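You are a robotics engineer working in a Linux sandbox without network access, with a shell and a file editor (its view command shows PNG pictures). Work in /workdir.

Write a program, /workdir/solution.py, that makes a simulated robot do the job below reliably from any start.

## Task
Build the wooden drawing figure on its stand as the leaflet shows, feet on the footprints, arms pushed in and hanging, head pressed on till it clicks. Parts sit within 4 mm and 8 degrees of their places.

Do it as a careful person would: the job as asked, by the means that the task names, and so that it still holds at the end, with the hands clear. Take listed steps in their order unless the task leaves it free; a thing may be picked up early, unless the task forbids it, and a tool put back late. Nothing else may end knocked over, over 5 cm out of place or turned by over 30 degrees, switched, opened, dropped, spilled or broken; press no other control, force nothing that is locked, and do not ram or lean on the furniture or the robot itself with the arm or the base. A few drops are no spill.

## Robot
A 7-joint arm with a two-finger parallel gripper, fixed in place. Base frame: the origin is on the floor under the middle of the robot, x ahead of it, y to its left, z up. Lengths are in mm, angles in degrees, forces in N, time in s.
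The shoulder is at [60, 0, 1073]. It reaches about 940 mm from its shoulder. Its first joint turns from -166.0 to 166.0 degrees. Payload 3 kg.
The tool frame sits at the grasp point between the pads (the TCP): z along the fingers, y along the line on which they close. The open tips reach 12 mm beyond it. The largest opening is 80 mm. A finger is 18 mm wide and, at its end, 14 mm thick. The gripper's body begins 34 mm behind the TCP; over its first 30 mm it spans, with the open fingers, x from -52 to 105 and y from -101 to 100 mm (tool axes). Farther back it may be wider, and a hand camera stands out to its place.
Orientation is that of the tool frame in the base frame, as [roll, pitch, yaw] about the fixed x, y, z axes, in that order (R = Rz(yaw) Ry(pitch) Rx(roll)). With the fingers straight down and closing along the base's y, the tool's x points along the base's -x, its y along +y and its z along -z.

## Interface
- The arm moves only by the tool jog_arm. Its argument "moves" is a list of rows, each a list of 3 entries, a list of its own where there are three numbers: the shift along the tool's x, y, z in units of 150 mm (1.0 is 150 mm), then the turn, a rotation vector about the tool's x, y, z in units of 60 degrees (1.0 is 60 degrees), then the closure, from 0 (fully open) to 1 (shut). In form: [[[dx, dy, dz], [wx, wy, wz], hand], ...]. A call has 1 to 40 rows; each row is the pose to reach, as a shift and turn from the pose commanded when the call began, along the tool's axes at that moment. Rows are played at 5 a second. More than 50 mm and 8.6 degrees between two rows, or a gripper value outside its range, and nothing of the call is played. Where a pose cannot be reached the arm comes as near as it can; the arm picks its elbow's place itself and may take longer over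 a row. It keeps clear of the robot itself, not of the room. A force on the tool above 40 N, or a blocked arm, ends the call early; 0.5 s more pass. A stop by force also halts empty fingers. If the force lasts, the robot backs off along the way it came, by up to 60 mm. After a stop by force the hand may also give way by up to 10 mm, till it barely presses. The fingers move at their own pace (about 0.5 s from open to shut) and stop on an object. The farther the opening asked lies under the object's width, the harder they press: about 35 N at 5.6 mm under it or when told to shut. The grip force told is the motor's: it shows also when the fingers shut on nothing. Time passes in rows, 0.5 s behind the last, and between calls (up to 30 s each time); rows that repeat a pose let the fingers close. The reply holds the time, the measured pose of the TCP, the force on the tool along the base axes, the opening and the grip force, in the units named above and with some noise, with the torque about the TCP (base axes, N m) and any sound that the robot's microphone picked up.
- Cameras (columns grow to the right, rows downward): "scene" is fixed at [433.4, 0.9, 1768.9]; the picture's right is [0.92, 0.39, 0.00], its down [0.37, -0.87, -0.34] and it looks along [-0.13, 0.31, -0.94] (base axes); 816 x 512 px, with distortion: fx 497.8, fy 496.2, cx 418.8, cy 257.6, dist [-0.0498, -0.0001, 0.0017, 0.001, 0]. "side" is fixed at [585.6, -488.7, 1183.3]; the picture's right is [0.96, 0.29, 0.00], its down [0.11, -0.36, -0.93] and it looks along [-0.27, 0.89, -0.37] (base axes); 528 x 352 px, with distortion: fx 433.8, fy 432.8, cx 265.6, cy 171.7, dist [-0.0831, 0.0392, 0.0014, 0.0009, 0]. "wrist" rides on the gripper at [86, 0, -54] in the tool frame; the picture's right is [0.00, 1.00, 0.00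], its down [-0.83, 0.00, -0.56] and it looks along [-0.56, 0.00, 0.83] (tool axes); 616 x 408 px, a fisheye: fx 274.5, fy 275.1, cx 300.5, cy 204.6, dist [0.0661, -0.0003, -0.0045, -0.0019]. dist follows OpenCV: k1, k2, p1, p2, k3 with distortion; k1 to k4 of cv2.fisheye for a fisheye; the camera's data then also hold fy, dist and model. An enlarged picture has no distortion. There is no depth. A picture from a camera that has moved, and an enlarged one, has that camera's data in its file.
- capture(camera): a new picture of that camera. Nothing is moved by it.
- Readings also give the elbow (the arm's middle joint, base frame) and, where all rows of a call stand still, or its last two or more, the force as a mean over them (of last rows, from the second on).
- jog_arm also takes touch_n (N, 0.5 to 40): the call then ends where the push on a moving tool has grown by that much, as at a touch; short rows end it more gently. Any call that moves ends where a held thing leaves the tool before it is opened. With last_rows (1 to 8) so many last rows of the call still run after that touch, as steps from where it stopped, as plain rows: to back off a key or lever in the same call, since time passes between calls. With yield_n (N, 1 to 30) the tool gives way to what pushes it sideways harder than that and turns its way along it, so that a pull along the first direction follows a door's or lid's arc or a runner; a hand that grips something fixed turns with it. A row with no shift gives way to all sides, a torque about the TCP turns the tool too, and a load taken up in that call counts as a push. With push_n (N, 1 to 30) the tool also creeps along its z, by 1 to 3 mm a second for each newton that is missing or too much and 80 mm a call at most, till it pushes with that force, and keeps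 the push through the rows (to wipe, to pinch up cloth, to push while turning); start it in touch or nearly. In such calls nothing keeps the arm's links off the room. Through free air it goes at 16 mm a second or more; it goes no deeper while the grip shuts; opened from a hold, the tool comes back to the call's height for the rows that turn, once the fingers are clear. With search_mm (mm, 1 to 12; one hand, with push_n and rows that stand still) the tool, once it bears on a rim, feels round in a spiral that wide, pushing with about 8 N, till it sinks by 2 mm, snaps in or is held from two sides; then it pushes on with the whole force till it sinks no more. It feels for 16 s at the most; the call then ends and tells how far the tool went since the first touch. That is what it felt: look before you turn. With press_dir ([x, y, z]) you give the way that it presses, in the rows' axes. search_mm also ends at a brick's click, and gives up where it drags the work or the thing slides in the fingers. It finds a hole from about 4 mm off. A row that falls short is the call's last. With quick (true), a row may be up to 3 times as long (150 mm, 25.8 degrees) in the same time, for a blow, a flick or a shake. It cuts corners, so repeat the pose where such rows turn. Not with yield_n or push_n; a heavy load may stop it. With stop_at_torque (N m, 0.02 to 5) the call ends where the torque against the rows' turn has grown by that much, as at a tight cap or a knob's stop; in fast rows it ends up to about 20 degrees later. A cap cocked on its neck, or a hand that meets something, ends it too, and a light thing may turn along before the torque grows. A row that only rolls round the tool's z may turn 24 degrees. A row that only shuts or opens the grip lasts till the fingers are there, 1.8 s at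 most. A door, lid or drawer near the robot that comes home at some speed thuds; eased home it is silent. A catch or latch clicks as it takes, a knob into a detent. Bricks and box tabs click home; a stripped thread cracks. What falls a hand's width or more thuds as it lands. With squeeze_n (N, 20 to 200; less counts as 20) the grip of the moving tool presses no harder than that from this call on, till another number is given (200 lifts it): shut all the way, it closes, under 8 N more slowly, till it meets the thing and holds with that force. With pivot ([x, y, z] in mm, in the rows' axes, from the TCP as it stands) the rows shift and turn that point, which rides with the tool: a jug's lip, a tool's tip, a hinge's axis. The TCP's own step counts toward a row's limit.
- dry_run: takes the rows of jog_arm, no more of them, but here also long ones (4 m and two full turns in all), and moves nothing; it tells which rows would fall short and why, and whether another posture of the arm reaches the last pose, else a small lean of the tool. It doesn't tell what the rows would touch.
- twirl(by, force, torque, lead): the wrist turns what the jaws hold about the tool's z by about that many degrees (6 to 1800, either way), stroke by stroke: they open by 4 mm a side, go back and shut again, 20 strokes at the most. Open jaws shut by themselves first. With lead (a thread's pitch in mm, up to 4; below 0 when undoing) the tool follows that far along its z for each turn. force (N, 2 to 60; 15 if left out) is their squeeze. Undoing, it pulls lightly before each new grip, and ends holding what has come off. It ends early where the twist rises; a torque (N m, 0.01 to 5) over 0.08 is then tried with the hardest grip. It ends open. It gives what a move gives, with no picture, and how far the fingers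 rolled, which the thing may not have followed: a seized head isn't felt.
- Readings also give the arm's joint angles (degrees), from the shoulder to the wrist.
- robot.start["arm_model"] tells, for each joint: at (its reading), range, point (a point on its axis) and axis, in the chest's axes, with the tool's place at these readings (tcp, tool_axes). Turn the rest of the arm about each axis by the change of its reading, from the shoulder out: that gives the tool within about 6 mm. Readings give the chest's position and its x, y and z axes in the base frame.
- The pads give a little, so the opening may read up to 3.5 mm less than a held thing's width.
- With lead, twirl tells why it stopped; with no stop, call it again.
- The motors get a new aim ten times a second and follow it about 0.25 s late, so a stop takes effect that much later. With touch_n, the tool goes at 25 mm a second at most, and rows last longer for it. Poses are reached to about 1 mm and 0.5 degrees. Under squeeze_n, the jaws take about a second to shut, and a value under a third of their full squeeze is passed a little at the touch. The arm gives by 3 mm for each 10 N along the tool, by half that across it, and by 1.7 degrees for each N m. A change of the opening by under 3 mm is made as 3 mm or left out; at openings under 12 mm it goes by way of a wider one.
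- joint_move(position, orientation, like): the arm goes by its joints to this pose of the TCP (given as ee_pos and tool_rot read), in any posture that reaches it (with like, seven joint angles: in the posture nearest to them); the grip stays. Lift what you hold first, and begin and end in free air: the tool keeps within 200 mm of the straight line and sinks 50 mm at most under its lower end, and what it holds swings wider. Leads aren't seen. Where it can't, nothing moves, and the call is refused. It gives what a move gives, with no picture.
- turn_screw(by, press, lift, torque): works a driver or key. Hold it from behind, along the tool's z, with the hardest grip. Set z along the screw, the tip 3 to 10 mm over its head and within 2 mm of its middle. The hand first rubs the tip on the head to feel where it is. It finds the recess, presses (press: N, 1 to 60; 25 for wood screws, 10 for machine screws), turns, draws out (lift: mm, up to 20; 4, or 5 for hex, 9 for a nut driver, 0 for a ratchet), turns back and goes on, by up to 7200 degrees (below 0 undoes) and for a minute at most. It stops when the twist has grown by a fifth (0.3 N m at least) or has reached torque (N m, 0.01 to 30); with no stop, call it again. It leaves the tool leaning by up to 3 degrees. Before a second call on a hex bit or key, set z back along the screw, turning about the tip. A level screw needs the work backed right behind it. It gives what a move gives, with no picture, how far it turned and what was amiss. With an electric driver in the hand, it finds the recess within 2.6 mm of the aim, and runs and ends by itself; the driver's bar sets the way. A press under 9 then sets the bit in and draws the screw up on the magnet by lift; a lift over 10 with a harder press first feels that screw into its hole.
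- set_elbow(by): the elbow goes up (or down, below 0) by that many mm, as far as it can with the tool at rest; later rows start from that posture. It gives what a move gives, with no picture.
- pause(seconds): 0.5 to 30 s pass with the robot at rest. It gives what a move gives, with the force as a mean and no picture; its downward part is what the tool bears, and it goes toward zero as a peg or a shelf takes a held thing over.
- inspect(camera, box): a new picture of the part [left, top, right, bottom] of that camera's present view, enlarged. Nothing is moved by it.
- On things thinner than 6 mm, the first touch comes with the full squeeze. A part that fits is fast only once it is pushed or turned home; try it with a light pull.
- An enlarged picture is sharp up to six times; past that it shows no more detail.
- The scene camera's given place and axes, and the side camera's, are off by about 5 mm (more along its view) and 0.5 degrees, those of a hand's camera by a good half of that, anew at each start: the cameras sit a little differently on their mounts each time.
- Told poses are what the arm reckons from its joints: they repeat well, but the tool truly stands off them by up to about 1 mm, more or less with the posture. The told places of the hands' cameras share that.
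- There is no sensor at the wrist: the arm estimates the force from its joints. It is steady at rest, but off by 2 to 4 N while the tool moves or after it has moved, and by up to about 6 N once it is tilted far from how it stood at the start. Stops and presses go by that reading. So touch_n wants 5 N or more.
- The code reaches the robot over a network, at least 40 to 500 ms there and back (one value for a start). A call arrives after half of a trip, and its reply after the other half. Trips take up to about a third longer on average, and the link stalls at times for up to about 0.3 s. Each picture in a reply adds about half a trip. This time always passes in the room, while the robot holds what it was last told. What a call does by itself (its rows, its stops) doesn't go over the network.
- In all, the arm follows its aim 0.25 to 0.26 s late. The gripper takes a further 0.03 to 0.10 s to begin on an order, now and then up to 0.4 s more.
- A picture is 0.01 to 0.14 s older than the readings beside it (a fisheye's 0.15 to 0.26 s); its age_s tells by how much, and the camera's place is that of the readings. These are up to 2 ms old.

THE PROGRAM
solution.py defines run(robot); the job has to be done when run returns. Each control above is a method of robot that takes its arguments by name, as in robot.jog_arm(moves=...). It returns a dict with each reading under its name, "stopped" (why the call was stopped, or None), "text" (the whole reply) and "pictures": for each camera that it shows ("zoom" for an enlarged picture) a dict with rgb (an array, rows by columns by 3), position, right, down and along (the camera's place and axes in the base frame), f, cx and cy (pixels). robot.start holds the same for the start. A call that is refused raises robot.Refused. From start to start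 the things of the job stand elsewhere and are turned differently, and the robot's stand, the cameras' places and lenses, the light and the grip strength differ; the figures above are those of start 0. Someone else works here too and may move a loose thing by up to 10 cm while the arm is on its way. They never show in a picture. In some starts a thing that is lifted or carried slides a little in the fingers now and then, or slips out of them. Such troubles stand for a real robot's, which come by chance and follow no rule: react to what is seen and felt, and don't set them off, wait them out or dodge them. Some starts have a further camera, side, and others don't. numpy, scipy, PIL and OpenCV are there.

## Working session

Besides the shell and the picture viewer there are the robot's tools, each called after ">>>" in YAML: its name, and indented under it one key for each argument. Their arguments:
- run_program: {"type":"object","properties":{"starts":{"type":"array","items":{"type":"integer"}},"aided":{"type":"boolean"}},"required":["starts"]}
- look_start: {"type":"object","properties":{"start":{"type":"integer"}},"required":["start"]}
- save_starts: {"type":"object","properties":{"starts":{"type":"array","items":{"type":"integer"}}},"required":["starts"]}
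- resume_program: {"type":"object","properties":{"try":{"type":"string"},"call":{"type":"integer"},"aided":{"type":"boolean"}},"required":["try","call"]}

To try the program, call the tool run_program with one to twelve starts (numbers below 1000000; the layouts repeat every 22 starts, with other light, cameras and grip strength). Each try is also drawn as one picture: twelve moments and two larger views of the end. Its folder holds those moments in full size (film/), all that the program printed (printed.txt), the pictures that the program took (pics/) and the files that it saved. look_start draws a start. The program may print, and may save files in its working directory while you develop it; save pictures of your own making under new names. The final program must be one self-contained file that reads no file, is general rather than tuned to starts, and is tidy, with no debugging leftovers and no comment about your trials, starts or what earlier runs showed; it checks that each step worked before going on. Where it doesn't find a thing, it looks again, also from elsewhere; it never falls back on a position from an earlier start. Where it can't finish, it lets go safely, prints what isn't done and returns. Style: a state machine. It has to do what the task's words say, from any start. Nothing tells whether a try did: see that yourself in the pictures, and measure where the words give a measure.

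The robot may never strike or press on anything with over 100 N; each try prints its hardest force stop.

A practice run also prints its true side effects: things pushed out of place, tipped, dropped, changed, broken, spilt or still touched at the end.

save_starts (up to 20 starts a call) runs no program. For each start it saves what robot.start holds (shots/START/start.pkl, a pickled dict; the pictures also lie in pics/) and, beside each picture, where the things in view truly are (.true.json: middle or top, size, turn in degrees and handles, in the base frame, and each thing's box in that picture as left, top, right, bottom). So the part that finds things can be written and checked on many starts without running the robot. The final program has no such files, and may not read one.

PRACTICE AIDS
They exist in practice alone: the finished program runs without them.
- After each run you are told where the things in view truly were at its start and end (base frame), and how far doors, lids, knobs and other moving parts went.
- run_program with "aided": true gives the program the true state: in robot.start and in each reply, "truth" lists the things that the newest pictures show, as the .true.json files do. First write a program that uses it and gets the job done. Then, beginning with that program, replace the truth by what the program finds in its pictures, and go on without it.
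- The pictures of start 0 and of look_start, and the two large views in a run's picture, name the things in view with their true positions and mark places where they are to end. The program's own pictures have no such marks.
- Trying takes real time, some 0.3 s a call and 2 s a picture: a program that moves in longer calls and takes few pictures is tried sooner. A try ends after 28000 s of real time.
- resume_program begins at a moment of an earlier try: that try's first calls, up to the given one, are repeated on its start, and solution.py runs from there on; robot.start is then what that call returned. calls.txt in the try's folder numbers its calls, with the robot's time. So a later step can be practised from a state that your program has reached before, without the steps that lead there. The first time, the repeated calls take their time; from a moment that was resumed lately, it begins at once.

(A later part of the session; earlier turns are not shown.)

>>> run_program:
  starts: [16,17,18,19,20,21]
  aided: false

```text
start 16: the program ran to its end; ended at 2462 s after 1667 calls; force stops 0; side effects: none; picture: runs/054_start16/film.png
truly, at the start (base frame, mm): figure stand middle [501.0, 420.0, 761.0], turned -39.0 degrees; wooden lower leg middle [213.0, 610.0, 799.0], turned 170.0 degrees; wooden thigh middle [283.0, 745.0, 791.0], turned -118.0 degrees; wooden arm middle [755.0, 143.0, 755.0], turned -78.0 degrees; wooden lower leg middle [182.0, 661.0, 799.0], turned 129.0 degrees; wooden thigh middle [163.0, 720.0, 791.0], turned -15.0 degrees; wooden arm middle [776.0, 315.0, 755.0], turned 127.0 degrees; wooden hip block middle [733.0, 235.0, 784.0], turned 178.0 degrees; wooden waist ball middle [245.0, 495.0, 758.0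], turned 60.0 degrees; wooden chest block middle [616.0, 219.0, 786.0], turned 162.0 degrees; wooden head middle [829.0, 243.0, 762.0], turned -159.0 degrees
truly, at the end (base frame, mm): figure stand middle [501.0, 420.0, 761.0], turned -39.0 degrees; wooden lower leg middle [480.0, 421.0, 812.0], turned -39.0 degrees; wooden thigh middle [488.0, 430.0, 888.0], turned 98.0 degrees; wooden arm middle [526.0, 400.0, 954.0], turned 141.0 degrees; wooden lower leg middle [507.0, 400.0, 812.0], turned -39.0 degrees; wooden thigh middle [515.0, 409.0, 888.0], turned 67.0 degrees; wooden arm middle [777.0, 333.0, 752.0], turned 128.0 degrees; wooden hip block middle [502.0, 419.0, 952.0], turned 140.0 degrees; wooden waist ball middle [502.0, 420.0, 960.0], turned 113.0 degrees; wooden chest block middle [502.0, 419.0, 1006.0], turned -39.0 degrees; wooden head middle [502.0, 419.0, 1057.0], turned -61.0 degrees; body parts board middle [680.0, 249.0, 820.0], turned -54.0 degrees
choose: the arm cannot be gripped where it is
choose: the arm cannot be gripped where it is
choose: the arm cannot be gripped where it is
choose: the arm cannot be gripped where it is
choose: the arm cannot be gripped where it is
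choose: the arm cannot be gripped where it is
choose: the arm cannot be gripped where it is
choose: the arm cannot be gripped where it is
choose: the arm cannot be gripped where it is
choose: the arm cannot be gripped where it is
choose: the arm cannot be gripped where it is
choose: the arm cannot be gripped where it is
choose: the arm cannot be gripped where it is
choose: the arm cannot be gripped where it is
choose: the arm cannot be gripped where it is
choose: the arm cannot be gripped where it is
choose: the arm cannot be gripped where it is
Not done: the right arm is not on the figure.

start 17: the program ran to its end; ended at 1314 s after 1056 calls; force stops 0; side effects: none; picture: runs/054_start17/film.png
truly, at the start (base frame, mm): figure stand middle [532.0, 134.0, 761.0], turned -98.0 degrees; wooden lower leg middle [439.0, 585.0, 799.0], turned 155.0 degrees; wooden thigh middle [488.0, 542.0, 791.0], turned -37.0 degrees; wooden arm middle [552.0, -187.0, 756.0], turned -25.0 degrees; wooden lower leg middle [598.0, 599.0, 799.0], turned 82.0 degrees; wooden thigh middle [589.0, 536.0, 791.0], turned -150.0 degrees; wooden arm middle [673.0, -233.0, 755.0], turned -46.0 degrees; wooden hip block middle [683.0, -85.0, 784.0], turned 158.0 degrees; wooden waist ball middle [644.0, 462.0, 758.0], turned 133.0 degrees; wooden chest block middle [434.0, -201.0, 786.0], turned 137.0 degrees; wooden head middle [680.0, -145.0, 762.0], turned 61.0 degrees; body parts board middle [546.0, -133.0, 820.0], turned -89.0 degrees
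truly, at the end (base frame, mm): figure stand middle [532.0, 134.0, 761.0], turned -98.0 degrees; wooden lower leg middle [522.0, 152.0, 812.0], turned -97.0 degrees; wooden thigh middle [534.0, 151.0, 888.0], turned -173.0 degrees; wooden arm middle [536.0, 164.0, 954.0], turned -97.0 degrees; wooden lower leg middle [518.0, 119.0, 812.0], turned -98.0 degrees; wooden thigh middle [530.0, 117.0, 888.0], turned -51.0 degrees; wooden arm middle [528.0, 102.0, 954.0], turned 82.0 degrees; wooden hip block middle [532.0, 134.0, 952.0], turned 83.0 degrees; wooden waist ball middle [532.0, 134.0, 960.0], turned -133.0 degrees; wooden chest block middle [532.0, 134.0, 1006.0], turned 83.0 degrees; wooden head middle [532.0, 134.0, 1057.0], turned -31.0 degrees; body parts board middle [546.0, -133.0, 820.0], turned -89.0 degrees
check_hold: the head sits otherwise in the jaws than planned
set_on: the head missed its peg
set_on: the head has slid in the jaws
The figure is built.

start 18: the program ran to its end; ended at 1294 s after 995 calls; force stops 0; side effects: none; picture: runs/054_start18/film.png
truly, at the start (base frame, mm): figure stand middle [477.0, 54.0, 761.0], turned -79.0 degrees; wooden lower leg middle [478.0, 482.0, 799.0], turned -106.0 degrees; wooden thigh middle [371.0, 509.0, 791.0], turned 96.0 degrees; wooden arm middle [430.0, -265.0, 756.0], turned 126.0 degrees; wooden lower leg middle [550.0, 400.0, 799.0], turned -171.0 degrees; wooden thigh middle [403.0, 451.0, 791.0], turned 94.0 degrees; wooden arm middle [582.0, -251.0, 756.0], turned -30.0 degrees; wooden hip block middle [633.0, -176.0, 784.0], turned 61.0 degrees; wooden waist ball middle [605.0, 410.0, 758.0], turned -38.0 degrees; wooden chest block middle [510.0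, -225.0, 786.0], turned -44.0 degrees; wooden head middle [410.0, -136.0, 762.0], turned 43.0 degrees; body parts board middle [501.0, -198.0, 820.0], turned -88.0 degrees
truly, at the end (base frame, mm): figure stand middle [477.0, 54.0, 761.0], turned -79.0 degrees; wooden lower leg middle [462.0, 68.0, 812.0], turned -78.0 degrees; wooden thigh middle [480.0, 37.0, 888.0], turned 92.0 degrees; wooden arm middle [471.0, 84.0, 954.0], turned -79.0 degrees; wooden lower leg middle [469.0, 35.0, 812.0], turned -78.0 degrees; wooden thigh middle [474.0, 71.0, 888.0], turned 122.0 degrees; wooden arm middle [483.0, 23.0, 954.0], turned 101.0 degrees; wooden hip block middle [477.0, 54.0, 952.0], turned 101.0 degrees; wooden waist ball middle [478.0, 53.0, 960.0], turned -76.0 degrees; wooden chest block middle [477.0, 53.0, 1006.0], turned 102.0 degrees; wooden head middle [477.0, 53.0, 1057.0], turned -25.0 degrees; drawing figure leaflet middle [783.0, 95.0, 873.0], turned -90.0 degrees; leg parts board middle [503.0, 405.0, 749.0], turned -90.0 degrees
The figure is built.

start 19: the program ran to its end; ended at 1382 s after 1060 calls; force stops 0; side effects: none; picture: runs/054_start19/film.png
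truly, at the start (base frame, mm): figure stand middle [542.0, 62.0, 761.0], turned -87.0 degrees; wooden lower leg middle [526.0, 228.0, 750.0], turned -35.0 degrees; wooden thigh middle [509.0, 580.0, 752.0], turned 1.0 degrees; wooden arm middle [681.0, -287.0, 756.0], turned -167.0 degrees; wooden lower leg middle [523.0, 364.0, 799.0], turned 154.0 degrees; wooden thigh middle [481.0, 454.0, 791.0], turned -29.0 degrees; wooden arm middle [664.0, -180.0, 759.0], turned 82.0 degrees; wooden hip block middle [458.0, -161.0, 784.0], turned -72.0 degrees; wooden waist ball middle [573.0, 454.0, 758.0], turned 59.0 degrees; wooden chest block middle [496.0, -324.0, 786.0], turned 50.0 degrees; wooden head middle [555.0, -280.0, 762.0], turned 140.0 degrees; leg parts board middle [553.0, 405.0, 749.0], turned -90.0 degrees
truly, at the end (base frame, mm): figure stand middle [542.0, 62.0, 761.0], turned -87.0 degrees; wooden lower leg middle [528.0, 78.0, 812.0], turned -86.0 degrees; wooden thigh middle [543.0, 45.0, 888.0], turned 62.0 degrees; wooden arm middle [540.0, 93.0, 954.0], turned -88.0 degrees; wooden lower leg middle [530.0, 44.0, 812.0], turned -87.0 degrees; wooden thigh middle [541.0, 79.0, 888.0], turned -134.0 degrees; wooden arm middle [545.0, 31.0, 954.0], turned 92.0 degrees; wooden hip block middle [542.0, 62.0, 952.0], turned -86.0 degrees; wooden waist ball middle [542.0, 62.0, 960.0], turned -70.0 degrees; wooden chest block middle [542.0, 62.0, 1006.0], turned -87.0 degrees; wooden head middle [542.0, 62.0, 1057.0], turned -62.0 degrees; drawing figure leaflet middle [835.0, 95.0, 873.0], turned -90.0 degrees
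find_stand: the stand is not in sight
The figure is built.

start 20: the program ran to its end; ended at 1271 s after 1018 calls; force stops 0; side effects: none; picture: runs/054_start20/film.png
truly, at the start (base frame, mm): figure stand middle [460.0, 446.0, 761.0], turned -41.0 degrees; wooden lower leg middle [70.0, 761.0, 799.0], turned -74.0 degrees; wooden thigh middle [312.0, 760.0, 791.0], turned 83.0 degrees; wooden arm middle [723.0, 244.0, 754.0], turned -141.0 degrees; wooden lower leg middle [218.0, 674.0, 799.0], turned 72.0 degrees; wooden thigh middle [260.0, 517.0, 752.0], turned 44.0 degrees; wooden arm middle [627.0, 251.0, 756.0], turned -27.0 degrees; wooden hip block middle [600.0, 323.0, 784.0], turned -48.0 degrees; wooden waist ball middle [135.0, 833.0, 755.0], turned 149.0 degrees; wooden chest block middle [696.0, 164.0, 786.0], turned 159.0 degrees; wooden head middle [771.0, 284.0, 762.0], turned 156.0 degrees; body parts board middle [640.0, 288.0, 820.0], turned -42.0 degrees
truly, at the end (base frame, mm): figure stand middle [460.0, 446.0, 761.0], turned -41.0 degrees; wooden lower leg middle [439.0, 448.0, 812.0], turned -41.0 degrees; wooden thigh middle [473.0, 434.0, 888.0], turned 176.0 degrees; wooden arm middle [484.0, 425.0, 954.0], turned 139.0 degrees; wooden lower leg middle [465.0, 425.0, 812.0], turned -41.0 degrees; wooden thigh middle [447.0, 457.0, 888.0], turned -150.0 degrees; wooden arm middle [434.0, 467.0, 954.0], turned -40.0 degrees; wooden hip block middle [460.0, 446.0, 952.0], turned 140.0 degrees; wooden waist ball middle [460.0, 446.0, 960.0], turned 180.0 degrees; wooden chest block middle [460.0, 445.0, 1006.0], turned -41.0 degrees; wooden head middle [460.0, 446.0, 1057.0], turned -162.0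 degrees
find_stand: the stand is not in sight
check_hold: the thigh cannot be made out in the jaws
set_on: the right thigh has slid in the jaws
set_on: nothing was felt where the seat should be
check_hold: the thigh sits otherwise in the jaws than planned
check_hold: the thigh sits otherwise in the jaws than planned
approach: the waist ball is not where it was
The figure is built.

start 21: the program ran to its end; ended at 1091 s after 901 calls; force stops 0; side effects: none; picture: runs/054_start21/film.png
truly, at the start (base frame, mm): figure stand middle [363.0, 394.0, 761.0], turned -30.0 degrees; wooden lower leg middle [127.0, 754.0, 799.0], turned -81.0 degrees; wooden thigh middle [241.0, 695.0, 791.0], turned 169.0 degrees; wooden arm middle [646.0, 235.0, 756.0], turned 165.0 degrees; wooden lower leg middle [91.0, 524.0, 799.0], turned 141.0 degrees; wooden thigh middle [60.0, 695.0, 791.0], turned 75.0 degrees; wooden arm middle [571.0, 181.0, 756.0], turned 163.0 degrees; wooden hip block middle [489.0, 238.0, 784.0], turned -87.0 degrees; wooden waist ball middle [17.0, 567.0, 758.0], turned 162.0 degrees; wooden chest block middle [705.0, 198.0, 786.0], turned -111.0 degrees; wooden head middle [661.0, 143.0, 762.0], turned 120.0 degrees; body parts board middle [566.0, 196.0, 820.0], turned -39.0 degrees; drawing figure leaflet middle [570.0, 615.0, 873.0], turned -46.0 degrees
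truly, at the end (base frame, mm): figure stand middle [363.0, 394.0, 761.0], turned -30.0 degrees; wooden lower leg middle [342.0, 392.0, 812.0], turned -29.0 degrees; wooden thigh middle [378.0, 386.0, 888.0], turned -91.0 degrees; wooden arm middle [390.0, 380.0, 954.0], turned 151.0 degrees; wooden lower leg middle [372.0, 375.0, 812.0], turned -31.0 degrees; wooden thigh middle [348.0, 403.0, 888.0], turned -62.0 degrees; wooden arm middle [336.0, 410.0, 954.0], turned -30.0 degrees; wooden hip block middle [363.0, 395.0, 952.0], turned -30.0 degrees; wooden waist ball middle [363.0, 395.0, 960.0], turned 104.0 degrees; wooden chest block middle [363.0, 395.0, 1006.0], turned -30.0 degrees; wooden head middle [363.0, 395.0, 1057.0], turned 22.0 degrees; drawing figure leaflet middle [570.0, 615.0, 873.0], turned -46.0 degrees; leg parts board middle [140.0, 642.0, 749.0], turned -45.0 degrees
The figure is built.
```

View /workdir/runs/054_start16/film.png

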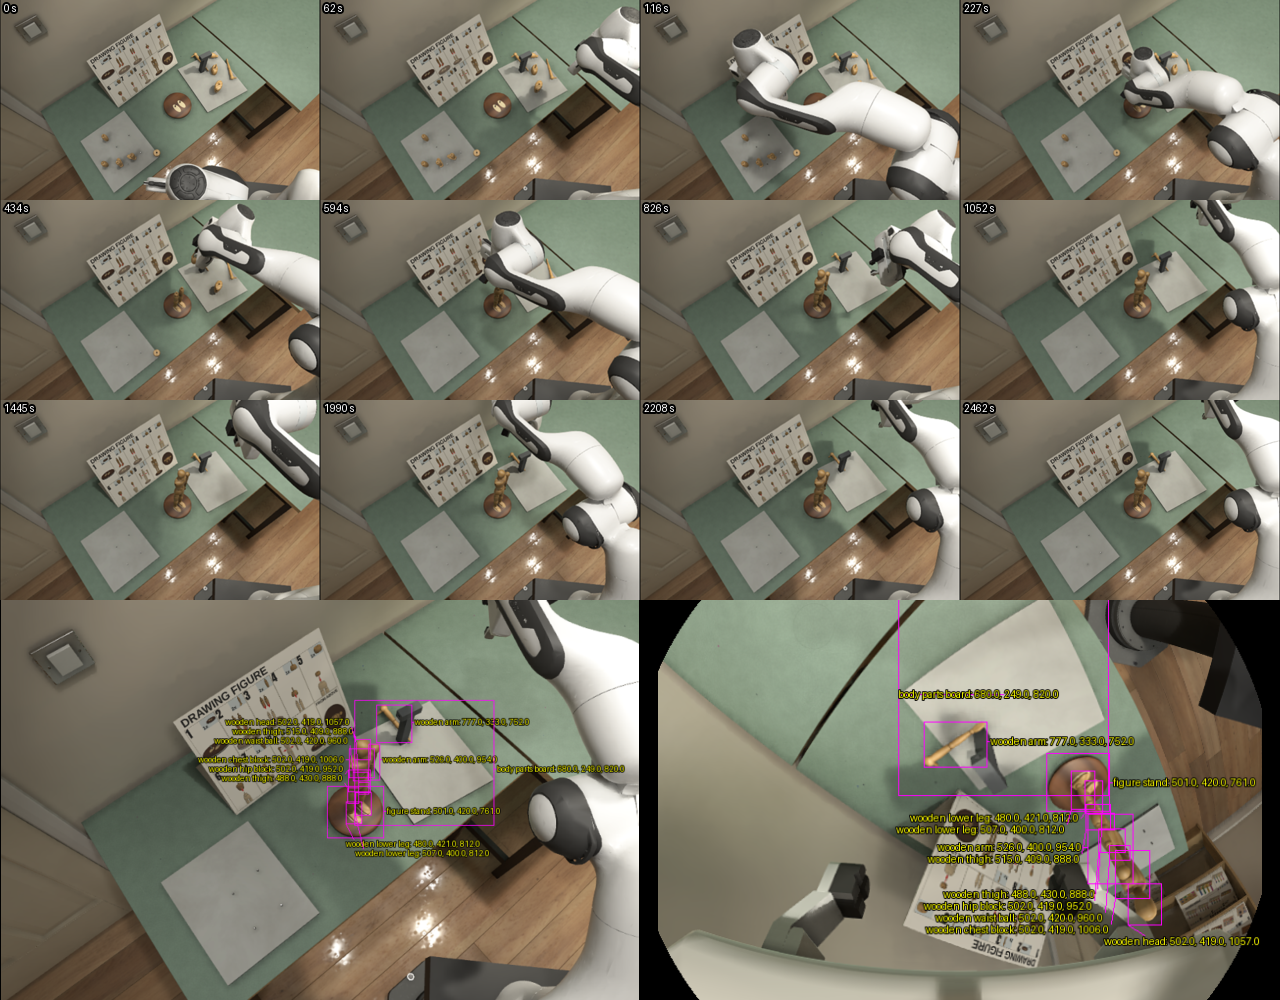

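```bash
cd /workdir; ls runs/054_start16 | head -30; ls runs/054_start16/pics | wc -l; ls runs/054_start16/film; wc -l runs/054_start16/calls.txt; head -c 600 runs/054_start16/calls.txt
```

```text
calls.txt
film
film.png
pics
printed.txt
solution.py
726
00_0s.png
01_62s.png
02_116s.png
03_227s.png
04_434s.png
05_594s.png
06_826s.png
07_1052s.png
08_1445s.png
09_1990s.png
10_2208s.png
11_2462s.png
1667 runs/054_start16/calls.txt
1 1.2 s jog_arm
2 1.4 s capture
3 3.4 s joint_move
4 5.1 s joint_move
5 6.3 s pause
6 6.5 s inspect
7 8.8 s joint_move
8 9.9 s pause
9 10.1 s inspect
10 11.6 s joint_move
11 12.8 s pause
12 12.9 s inspect
13 15.7 s joint_move
14 16.9 s pause
15 17.0 s inspect
16 18.9 s joint_move
17 20.6 s joint_move
18 22.2 s joint_move
19 23.4 s pause
20 23.5 s inspect
21 25.1 s joint_move
22 26.7 s joint_move
23 27.8 s pause
24 28.0 s inspect
25 29.6 s joint_move
26 31.1 s joint_move
27 32.0 s joint_move
28 33.1 s pause
29 33.3 s inspect
30 34.3 s joint_move
31 35.9 s joint_move
32 37.5 s joint_move
33 39.0
```

```bash
cd /workdir; cat src/g_plan.py
```

```text
# ---------------------------------------------------------------------------------------------------- planning

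@dataclass(eq=False)
class Grip:
    """A way to take a part: the tool's pose in the part's frame, the width held, the opening and the arm's posture.

    With a `twist` the jaws come askew and turn a lying part square as they close. With `overhead` the hand comes
    down from above rather than along its fingers. With `by_peg` the jaws hide what tells an arm's pose.
    """
    T: np.ndarray
    width: float
    opening: float
    cost: float = 0
    twist: float = 0
    by_peg: bool = False
    overhead: bool = False
    q: np.ndarray = None

    def on(self, part):
        """The tool's pose at which the jaws close."""
        tool = part.T @ self.T
        return turn(Z, self.twist, tool[:3, 3]) @ tool if self.twist else tool


@dataclass(eq=False)
class Goal:
    """Where a part is to go: into a slot, turned by `spin` about its peg, or (with no slot) to rest at T.

    `watched` are groups of points that the hand camera should have in sight there.
    """
    T: np.ndarray
    cost: float = 0
    slot: Slot = None
    spin: float = 0
    standoff: float = 50
    watched: tuple = ()

    @property
    def out(self):
        return self.T[:3, :3] @ self.slot.axis if self.slot else Z


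@dataclass(eq=False)
class Plan:
    """How a part gets to its goal: the grip, the shifts that lift it out, and the arm's posture at the goal."""
    part: Thing
    grip: Grip
    goal: Goal
    q: np.ndarray
    cost: float
    exit: list = ()

    @property
    def awkward(self):
        """Whether an arm would have to go in raised high, or out of the camera's sight."""
        return self.part.kind == "arm" and self.cost > AWKWARD_COST


def lean_of(tools):
    return np.degrees(np.arccos(np.clip(-tools[..., 2, 2], -1, 1)))


def approach(tools, overhead):
    """The poses that lead to a grip, from the grip outwards."""
    near = [backed(tools, back) for back in (0, 20, LAST_LOOK)]
    return near + [moved(near[-1], Z * far) if overhead else backed(near[-1], far) for far in (25, 50, 75, 100)]


def blindness(grips, goal):
    """For each grip, the cost of what the hand camera would not see of the goal's watched points."""
    tools, gap = goal.T @ np.array([grip.T for grip in grips]), np.mean([grip.width for grip in grips])
    shares = np.reshape([share_in_sight(tools, points, gap) for points in goal.watched], (-1, len(grips)))
    return 4 * ramp(shares, 0.8, 0.3).sum(0)


def slot_goals(room, slot):
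    """The ways in which a part can go into a slot. An arm is best let go when it nearly hangs."""
    seat = room.seat(slot)
    if slot.kind == "arm":
        spins = np.outer((0, 10, 17, 25, 35, 45, 60, 75, 90), (1, -1)).ravel()[1:]
        watched = apply(seat, np.vstack(SHAPES["arm"].pieces[:2])[::13]), some(room.built["chest block"].skin, 40)
        return [Goal(seat @ turn(slot.axis, spin), abs(spin) / 40, slot, spin, 70, watched) for spin in spins]
    spins = range(0, 360, 15 if slot.kind in ROUND else 360 if slot.kind == "lower leg" else 180)
    top = max([part.corners[:, 2].max() for part in room.built.values()] + [seat[2, 3] + slot.travel])
    return [Goal(seat @ turn(slot.axis, spin), 0, slot, spin, top - seat[2, 3] + 35) for spin in spins]


def rest_goals(room, part, lift=0, attitudes=None):
    """Free, level places to put a part down, `lift` mm above the ground, in one of these (rotation, cost); by default
    best standing, else the way it lay."""
    spots = np.column_stack([grid(*[np.arange(-600, 601, 25)] * 2) + room.stand.T[:2, 3], np.zeros(49 ** 2)])
    spots[:, 2] = room.ground(spots)
    reach = part.shape.radius if part.kind == "arm" else 40
    level = np.ptp(room.ground(spots[:, None] + lathe((0, reach))[::5]), axis=1) < 1
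    handy = np.abs(np.linalg.norm(spots[:, :2], axis=1) - 550) < 150
    safe = (room.table.depth(spots) > 80) & (room.table.smooth_round(spots) > 0.6 * reach)
    spots = spots[level & handy & safe & (room.headroom(spots + 200 * Z) > 190)]
    space = cKDTree(room.obstacles(part)[:, :2]).query(spots[:, :2])[0]
    merit = np.minimum(space, 140) - 0.1 * np.linalg.norm(spots - part.middle, axis=1)
    merit[space < reach + 15] = -np.inf
    attitudes = attitudes or [(part.T[:3, :3], 3)] + [(np.eye(3), 0)] * (part.kind not in ("head", "arm"))
    goals = []
    while len(goals) < 12 * max(5, 3 * len(attitudes)) and np.isfinite(merit).any():
        spot = spots[merit.argmax()]
        for R, cost in attitudes:
            T = pose(R=R)
            T = moved(T, -np.r_[apply(T, part.shape.middle)[:2], apply(T, part.shape.corners)[:, 2].min()])
            goals += [Goal(moved(H @ T, spot + lift * Z), cost + (140 - merit.max()) / 50) for H in headings(0, 30)]
        merit[np.linalg.norm(spots - spot, axis=1) < 90] = -np.inf
    return goals


class Planner:
    """Chooses how to grip a part so that the hand is clear of all things both where it takes it and where it goes."""

    def __init__(self, room, chain, part, slack=0.0):
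        self.room, self.chain, self.part = room, chain, part
        self.clearance, self.skin = Clearance(room, chain, part, room.slack + slack), Cloud(part.shape.skin)

    def price(self, ways, comfort):
        """The cost and the posture for candidates whose hand passes these (tool poses, gaps); the first is the end."""
        space = np.full(len(ways[0][0]), 99.0)
        for tools, gaps in ways:
            rows = space >= 0
            space[rows] = np.minimum(space[rows], self.clearance.of_hand(tools[rows], gaps[rows]))
        cost, postures = np.full(len(space), np.inf), np.zeros((len(space), 7))
        rows = np.flatnonzero(space >= 0)
        if len(rows):
            q, strain = self.chain.postures(ways[0][0][rows], lambda q: 9 * ramp(self.clearance.of_links(q), 25, 0))
            for tools, _ in ways[::2]:
                passed, reached = self.chain.solve(tools[rows], q, ease=False, steps=10)
                roomy = np.minimum(passed - self.chain.low, self.chain.high - passed).min(1) > 7
                strain[~reached | ~roomy | (self.clearance.of_links(passed) < 5)] = np.inf
            cost[rows], postures[rows] = 0.3 * strain + ramp(space[rows], comfort, 0) ** 2, q
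        for failed in self.room.shunned:
            cost += ramp(np.linalg.norm((ways[0][0] - failed)[:, :3] * [60, 60, 60, 1], axis=(1, 2)), 50, 10)
        return cost, postures

    def candidates(self, twists, sites):
        """All grips with about level jaws, from above or from the side, the cheapest first."""
        part, grips = self.part, []
        leans, depths = np.arange(-130, 131, 10), (3, 5.5, 8)
        tips = np.array([turn(Y, lean) @ pose(R=axes(-Z, X)) @ shift(z=-depth) for lean in leans for depth in depths])
        shallow = np.tile([0.05, 0, 0.25], len(leans))
        end_on = 0.5 * ramp(np.abs(np.repeat(leans, len(depths)) + 58), 35, 15)
        for site in sites or GRIP_SITES[part.kind]:
            hand = np.vstack(hand_pieces(site.width + 9))
            for spin in site.spins or azimuth_of(part.T[2, :3]) + np.arange(0, 360, 15):
                poses = shift(site.aside, 0, site.height) @ turn(Z, spin) @ turn(X, site.skew) @ tips
                tools = part.T @ poses
                roll, lean = np.abs(tools[:, 2, 1]), lean_of(tools)
                costs = site.cost + shallow + end_on + (lean / 60) ** 2 + 2 * roll
                rows = np.flatnonzero((roll < 0.4) & (lean < 95))
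                rows = rows[self.room.headroom(apply(tools[rows], hand)).min(1) >= 0]
                for twist in twists:
                    span = round((site.width + 22 * abs(heading(twist)[1])) / heading(twist)[0])
                    grips += [Grip(poses[i], site.width, span + play, costs[i] + cost + abs(twist) / 30, twist,
                                   site.aside > 0) for i in rows for play, cost in ((16, 0), (9, 0.5))]
        return sorted(grips, key=lambda grip: grip.cost)

    def suits(self, grip):
        """Whether the hand meets the part with its pads alone."""
        entry = invert(self.part.T) @ grip.on(self.part)
        checks = [(grip.T, grip.width + RELEASE_PLAY)] + [(entry, grip.opening)] * bool(grip.twist)
        return (all(self.skin.from_hand([backed(T, back) for back in (0, 12, 25)], gap, 0.6).min() >= 0
                    for T, gap in checks) and self.skin.from_hand(grip.T, grip.width + 1.5, 0).min() >= 0)

    def grips(self, enough=70, twists=(0,), sites=None):
        """Grips that the hand can get to."""
        candidates, found = self.candidates(twists, sites), []
        for first in range(0, len(candidates), 150):
            batch = np.array(candidates[first:first + 150])
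            tools, gaps = np.array([g.on(self.part) for g in batch]), np.array([g.opening for g in batch])
            rows = np.flatnonzero(self.clearance.of_hand(tools, gaps) >= 0)
            rows = rows[np.array([self.suits(grip) for grip in batch[rows]], bool)]
            for overhead in (False, True):
                costs, postures = self.price([(way, gaps[rows]) for way in approach(tools[rows], overhead)], 14)
                found += [replace(grip, cost=grip.cost + cost, overhead=overhead, q=q)
                          for grip, cost, q in zip(batch[rows], costs, postures) if np.isfinite(cost)]
                rows = rows[np.isinf(costs)]
            if len(found) >= enough:
                break
        return found

    def placings(self, grips, goals, enough=25):
        """Plans that take the part with one of the grips to one of the goals, the cheapest first."""
        pairs = [(grip, goal) for grip in grips for goal in goals]
        if not pairs:
            return []
        tools = np.array([goal.T @ grip.T for grip, goal in pairs])
        costs = np.array([grip.cost + goal.cost for grip, goal in pairs]) + (lean_of(tools) / 70) ** 2
        costs += np.transpose([blindness(grips, goal) for goal in goals]).ravel()
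        order = [i for i in np.argsort(costs) if lean_of(tools[i]) < 100]
        plans = []
        for first in range(0, len(order), 100):
            rows = order[first:first + 100]
            ends, widths = tools[rows], np.array([pairs[i][0].width for i in rows])
            lifts = np.array([pose(pairs[i][1].out * pairs[i][1].standoff) - np.eye(4) for i in rows])
            ways = [(backed(ends, back), widths + RELEASE_PLAY) for back in (0, 20, 45, 60, BACK_OFF)]
            ways += [(ends + lifts * share, widths) for share in (0.12, 0.3, 0.6, 1)]
            plans += [Plan(self.part, *pairs[i], q, costs[i] + cost)
                      for i, cost, q in zip(rows, *self.price(ways, 5)) if np.isfinite(cost)]
            if len(plans) >= enough:
                break
        return sorted(plans, key=lambda plan: plan.cost)

    def exit(self, grip):
        """Shifts that take the gripped part from its place into free air, round what is above it; or None."""
        start, hold, shape = grip.on(self.part), invert(grip.T), self.part.shape
        turning = [turn(Z, grip.twist * share, start[:3, 3]) @ self.part.T for share in np.linspace(0, 1, 6)]
        space = self.clearance.of_load(turning, shape)
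        least = min(2, space[0] - 1)
        asides = [0 * X] + [heading(azimuth) * far for far in (40, 90) for azimuth in range(0, 360, 45)]
        for rise, aside in product((20, 4), asides) if space.min() >= least else ():
            corners = [0 * Z, rise * Z, rise * Z + aside]
            way = np.concatenate([line(moved(start, a), moved(start, b)) for a, b in zip(corners, corners[1:])])
            tools = np.concatenate([way, [moved(way[-1], Z * z) for z in range(30, 181, 10)]])
            hand, load = self.clearance.of_hand(tools, grip.width), self.clearance.of_load(tools @ hold, shape)
            if hand.min() >= 0 and load.min() >= least:
                tight = np.flatnonzero(np.minimum(hand, load)[len(way):] < TRANSIT_MARGIN)
                shifts = corners[1:] * bool(aside.any()) + [corners[-1] + Z * (40 + 10 * max(tight, default=-1))]
                poses = [moved(start, by) for by in shifts]
                if self.chain.solve(poses, [grip.q] * len(poses), ease=False, steps=15)[1].all():
                    return shifts
        return None

    def carry(self, grips, goals):
        """The cheapest plan that lifts the part and takes it to one of the goals; or None."""
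        while plans := self.placings(grips, goals):
            for plan in plans:
                if plan.grip in grips:
                    plan.exit = self.exit(plan.grip)
                    if plan.exit:
                        return plan
                    grips = [grip for grip in grips if grip is not plan.grip]
        return None


def plan_step(room, chain, slots, look_ahead=True):
    """The plan for the next of these slots; of a pair, the one that also leaves a good way for the other part."""
    parts = [part for part in room.loose if part.kind == slots[0].kind]
    options = []
    for part in parts:
        planner = Planner(room, chain, part)
        grips = planner.grips()
        options += [plan for plan in (planner.carry(grips, slot_goals(room, slot)) for slot in slots) if plan]

    def rank(plan):
        cost = plan.cost + 20 * plan.awkward
        if look_ahead and len(slots) > 1 and len(parts) > 1:
            second = plan_step(room.after(plan), chain, [slot for slot in slots if slot is not plan.goal.slot], False)
            cost += min(second.cost, 12) if second else 12
        return cost

    return min(options, key=rank, default=None)


def turn_overs(room, planner):
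    """Plans that take an arm by its raised peg and lay it on either side, its hand touching down first."""
    grips, plans = planner.grips(sites=ARM_PEG_SITES), []
    for side in (1, -1):
        attitudes = [(axes((peg_rise, side, rise), X).T, 8 * (peg_rise + 0.2) + 20 * rise)
                     for peg_rise in (-0.2, 0.05, 0.35) for rise in (0.1, 0.17, 0.24, 0.32)]
        plans.append(planner.carry(grips, rest_goals(room, planner.part, 0, attitudes)))
    return sorted(filter(None, plans), key=lambda plan: plan.cost)


def detours(room, chain, kind):
    """Plans that put a part of this kind, or else one that is in its way, down elsewhere."""
    wanted = [part for part in room.loose if part.kind == kind]
    distances = {part: min(np.linalg.norm(part.middle - other.middle) for other in wanted) for part in room.loose}
    for part in sorted((part for part in room.loose if distances[part] < 140), key=distances.get):
        planner = Planner(room, chain, part)
        if part.kind == kind == "arm" and part.T[2, 0] > 0.3:
            yield from turn_overs(room, planner)
        most = MOST_TWIST.get(part.kind, 0) * (abs(part.T[2, 2]) < 0.5)
        grips = planner.grips(25, range(-most, most + 1, 15))
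        goals = rest_goals(room, part)
        while plan := planner.carry(grips, goals):
            yield plan
            goals = [goal for goal in goals if np.trace(goal.T[:3, :3].T @ plan.goal.T[:3, :3]) < 1.5]


def plan_detour(room, chain, slots, fallback):
    """The first detour after which one of the slots is easily filled; else the fallback, or the first detour after
    which one can be filled at all; or None."""
    for plan in detours(room, chain, slots[0].kind):
        step = plan_step(room.after(plan), chain, slots, False)
        if step and not step.awkward:
            return plan
        fallback = fallback or step and plan
    return fallback


def ways_into_open(room, part, points):
    """Straight shifts that take these points of a part away from things and steps, past none, and to where the wrist
    has more room; the most useful first."""
    rims = [board.skin[board.skin[:, 2] < board.T[2, 3] - 4] for board in room.boards]
    tree, lengths, ways = cKDTree(np.vstack([room.obstacles(part), *rims])), np.arange(0, 111, 10), []
    middle = points.mean(0)
    for azimuth in range(0, 360, 15):
        shifts = np.outer(lengths, heading(azimuth))
        space, depth = tree.query(some(points, 300) + shifts[:, None])[0].min(1), room.table.depth(middle + shifts)
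        above = [tree.query(middle + shifts + by)[0] for by in (90 * Z, 250 * Z + 80 * heading(azimuth_of(-middle)))]
        clear = np.logical_and.accumulate((space > min(space[0] - 2, 6)) & (depth >= min(depth[0], 70)))
        merit = (np.minimum(space, 45) + 0.3 * np.minimum(above, 160).sum(0) - 0.05 * lengths)[clear]
        ways += [(merit[i] - merit[0], shifts[i]) for i in {merit[:most].argmax() for most in (4, 7, 12)} if i > 1]
    return [by for _, by in sorted(ways, key=lambda way: -way[0])]


def fingertip_poses(gap):
    """Tool poses for pushing along x at the origin, with both fingers shut or with one finger of the open hand;
    and how awkward each is."""
    sides = [(0, 0), (6, 0), (-6, 0)] if gap == NUDGE_GAP else [(0, roll) for roll in (12, -12, 30, -30)]
    options = np.array([(*side, *row) for side in sides for row in grid(range(0, 360, 30), NUDGE_LEANS)])
    poses = [shift(y=aside) @ turn(Z, yaw) @ turn(Y, 180 + lean) @ turn(X, roll)
             @ shift(0, -np.sign(roll) * (gap / 2 + 7), -FINGER_REACH) for aside, roll, yaw, lean in options]
    return np.array(poses), np.abs(options) @ [0.05, 0.01, 0, 0.01] + np.abs(np.sin(np.radians(2 * options[:, 2])))


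def nudges(room, chain, part, handle, ways, gap, run_up, lift):
    """Plans that push a part one of these ways, from `run_up` behind its handle and `lift` above the ground."""
    planner, hand, (tips, awkward) = Planner(room, chain, part), np.vstack(hand_pieces(gap)), fingertip_poses(gap)
    for by in ways:
        ahead, push = axes(Z, by), by + unit(by) * (run_up - 10)
        lane = (part.skin - handle) @ ahead
        lane = lane[np.abs(lane[:, 1]) < 10]
        starts = pose(handle + unit(by) * (lane[:, 0].min() - run_up), ahead) @ tips
        above = np.min([room.headroom(apply(starts, hand) + push * share) for share in np.linspace(0, 1, 5)], (0, 2))
        starts[:, 2, 3] -= above - lift
        rows = np.flatnonzero((lift - above < lane[:, 2].max() - 6) & (above < 30))
        rows = rows[planner.skin.from_hand(invert(part.T) @ starts[rows], gap, 0.4) >= 0]
        passed = approach(starts[rows], False) + [moved(starts[rows], push * share) for share in (0.25, 0.5, 0.75, 1)]
        costs, postures = planner.price([(tools, np.full(len(rows), gap)) for tools in passed], 10)
        if np.any(costs < 2.5):
            best = np.argmin(costs + awkward[rows])
            grip = Grip(invert(part.T) @ starts[rows[best]], 0, gap, q=postures[best])
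            yield Plan(part, grip, Goal(moved(part.T, by)), grip.q, costs[best], [push])


def plan_nudge(room, chain, part):
    """A plan that pushes a part into the open with the fingertips, a long part also by one end; or None."""
    shape, body = part.shape, apply(part.T, part.shape.inside)
    handles = [(body.mean(0), ways_into_open(room, part, part.skin))]
    for height in (shape.low[2], shape.high[2]) if shape.radius > 40 else ():
        end = body[np.abs(shape.inside[:, 2] - height) < 22].mean(0)
        handles.append((end, ways_into_open(room, part, part.skin[np.linalg.norm(part.skin - end, axis=1) < 25])))
    for first, last in ((0, 8), (8, 20), (20, None)):
        for (run_up, lift), gap, (handle, ways) in product(((23, 0.1), (13, 0.1), (12, 5)), (NUDGE_GAP, 80), handles):
            if plan := next(nudges(room, chain, part, handle, ways[first:last], gap, run_up, lift), None):
                return plan
    return None


def plan_last_resort(room, chain, kind, nudge_first):
    """A nudge for a part of this kind or any detour, in the hope of a better grip afterwards; or None."""
    pushes = filter(None, (plan_nudge(room, chain, part) for part in room.loose if part.kind == kind))
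    first, second = (pushes, detours(room, chain, kind))[::1 if nudge_first else -1]
    return next(first, None) or next(second, None)


def plan_touch_up(room, chain, slot):
    """A plan that takes a built part where it sits and sets it right; or None. An arm serves to turn the chest."""
    arms = [arm for arm in STEPS[-1] if arm.name in room.built and slot.name in arm.carriers]
    for handle in arms + [slot]:
        planner = Planner(room, chain, room.built[handle.name])
        plans = planner.placings(planner.grips(120), [Goal(room.seat(handle), slot=handle, standoff=0)])
        if plans:
            return plans[0]
    return None
```

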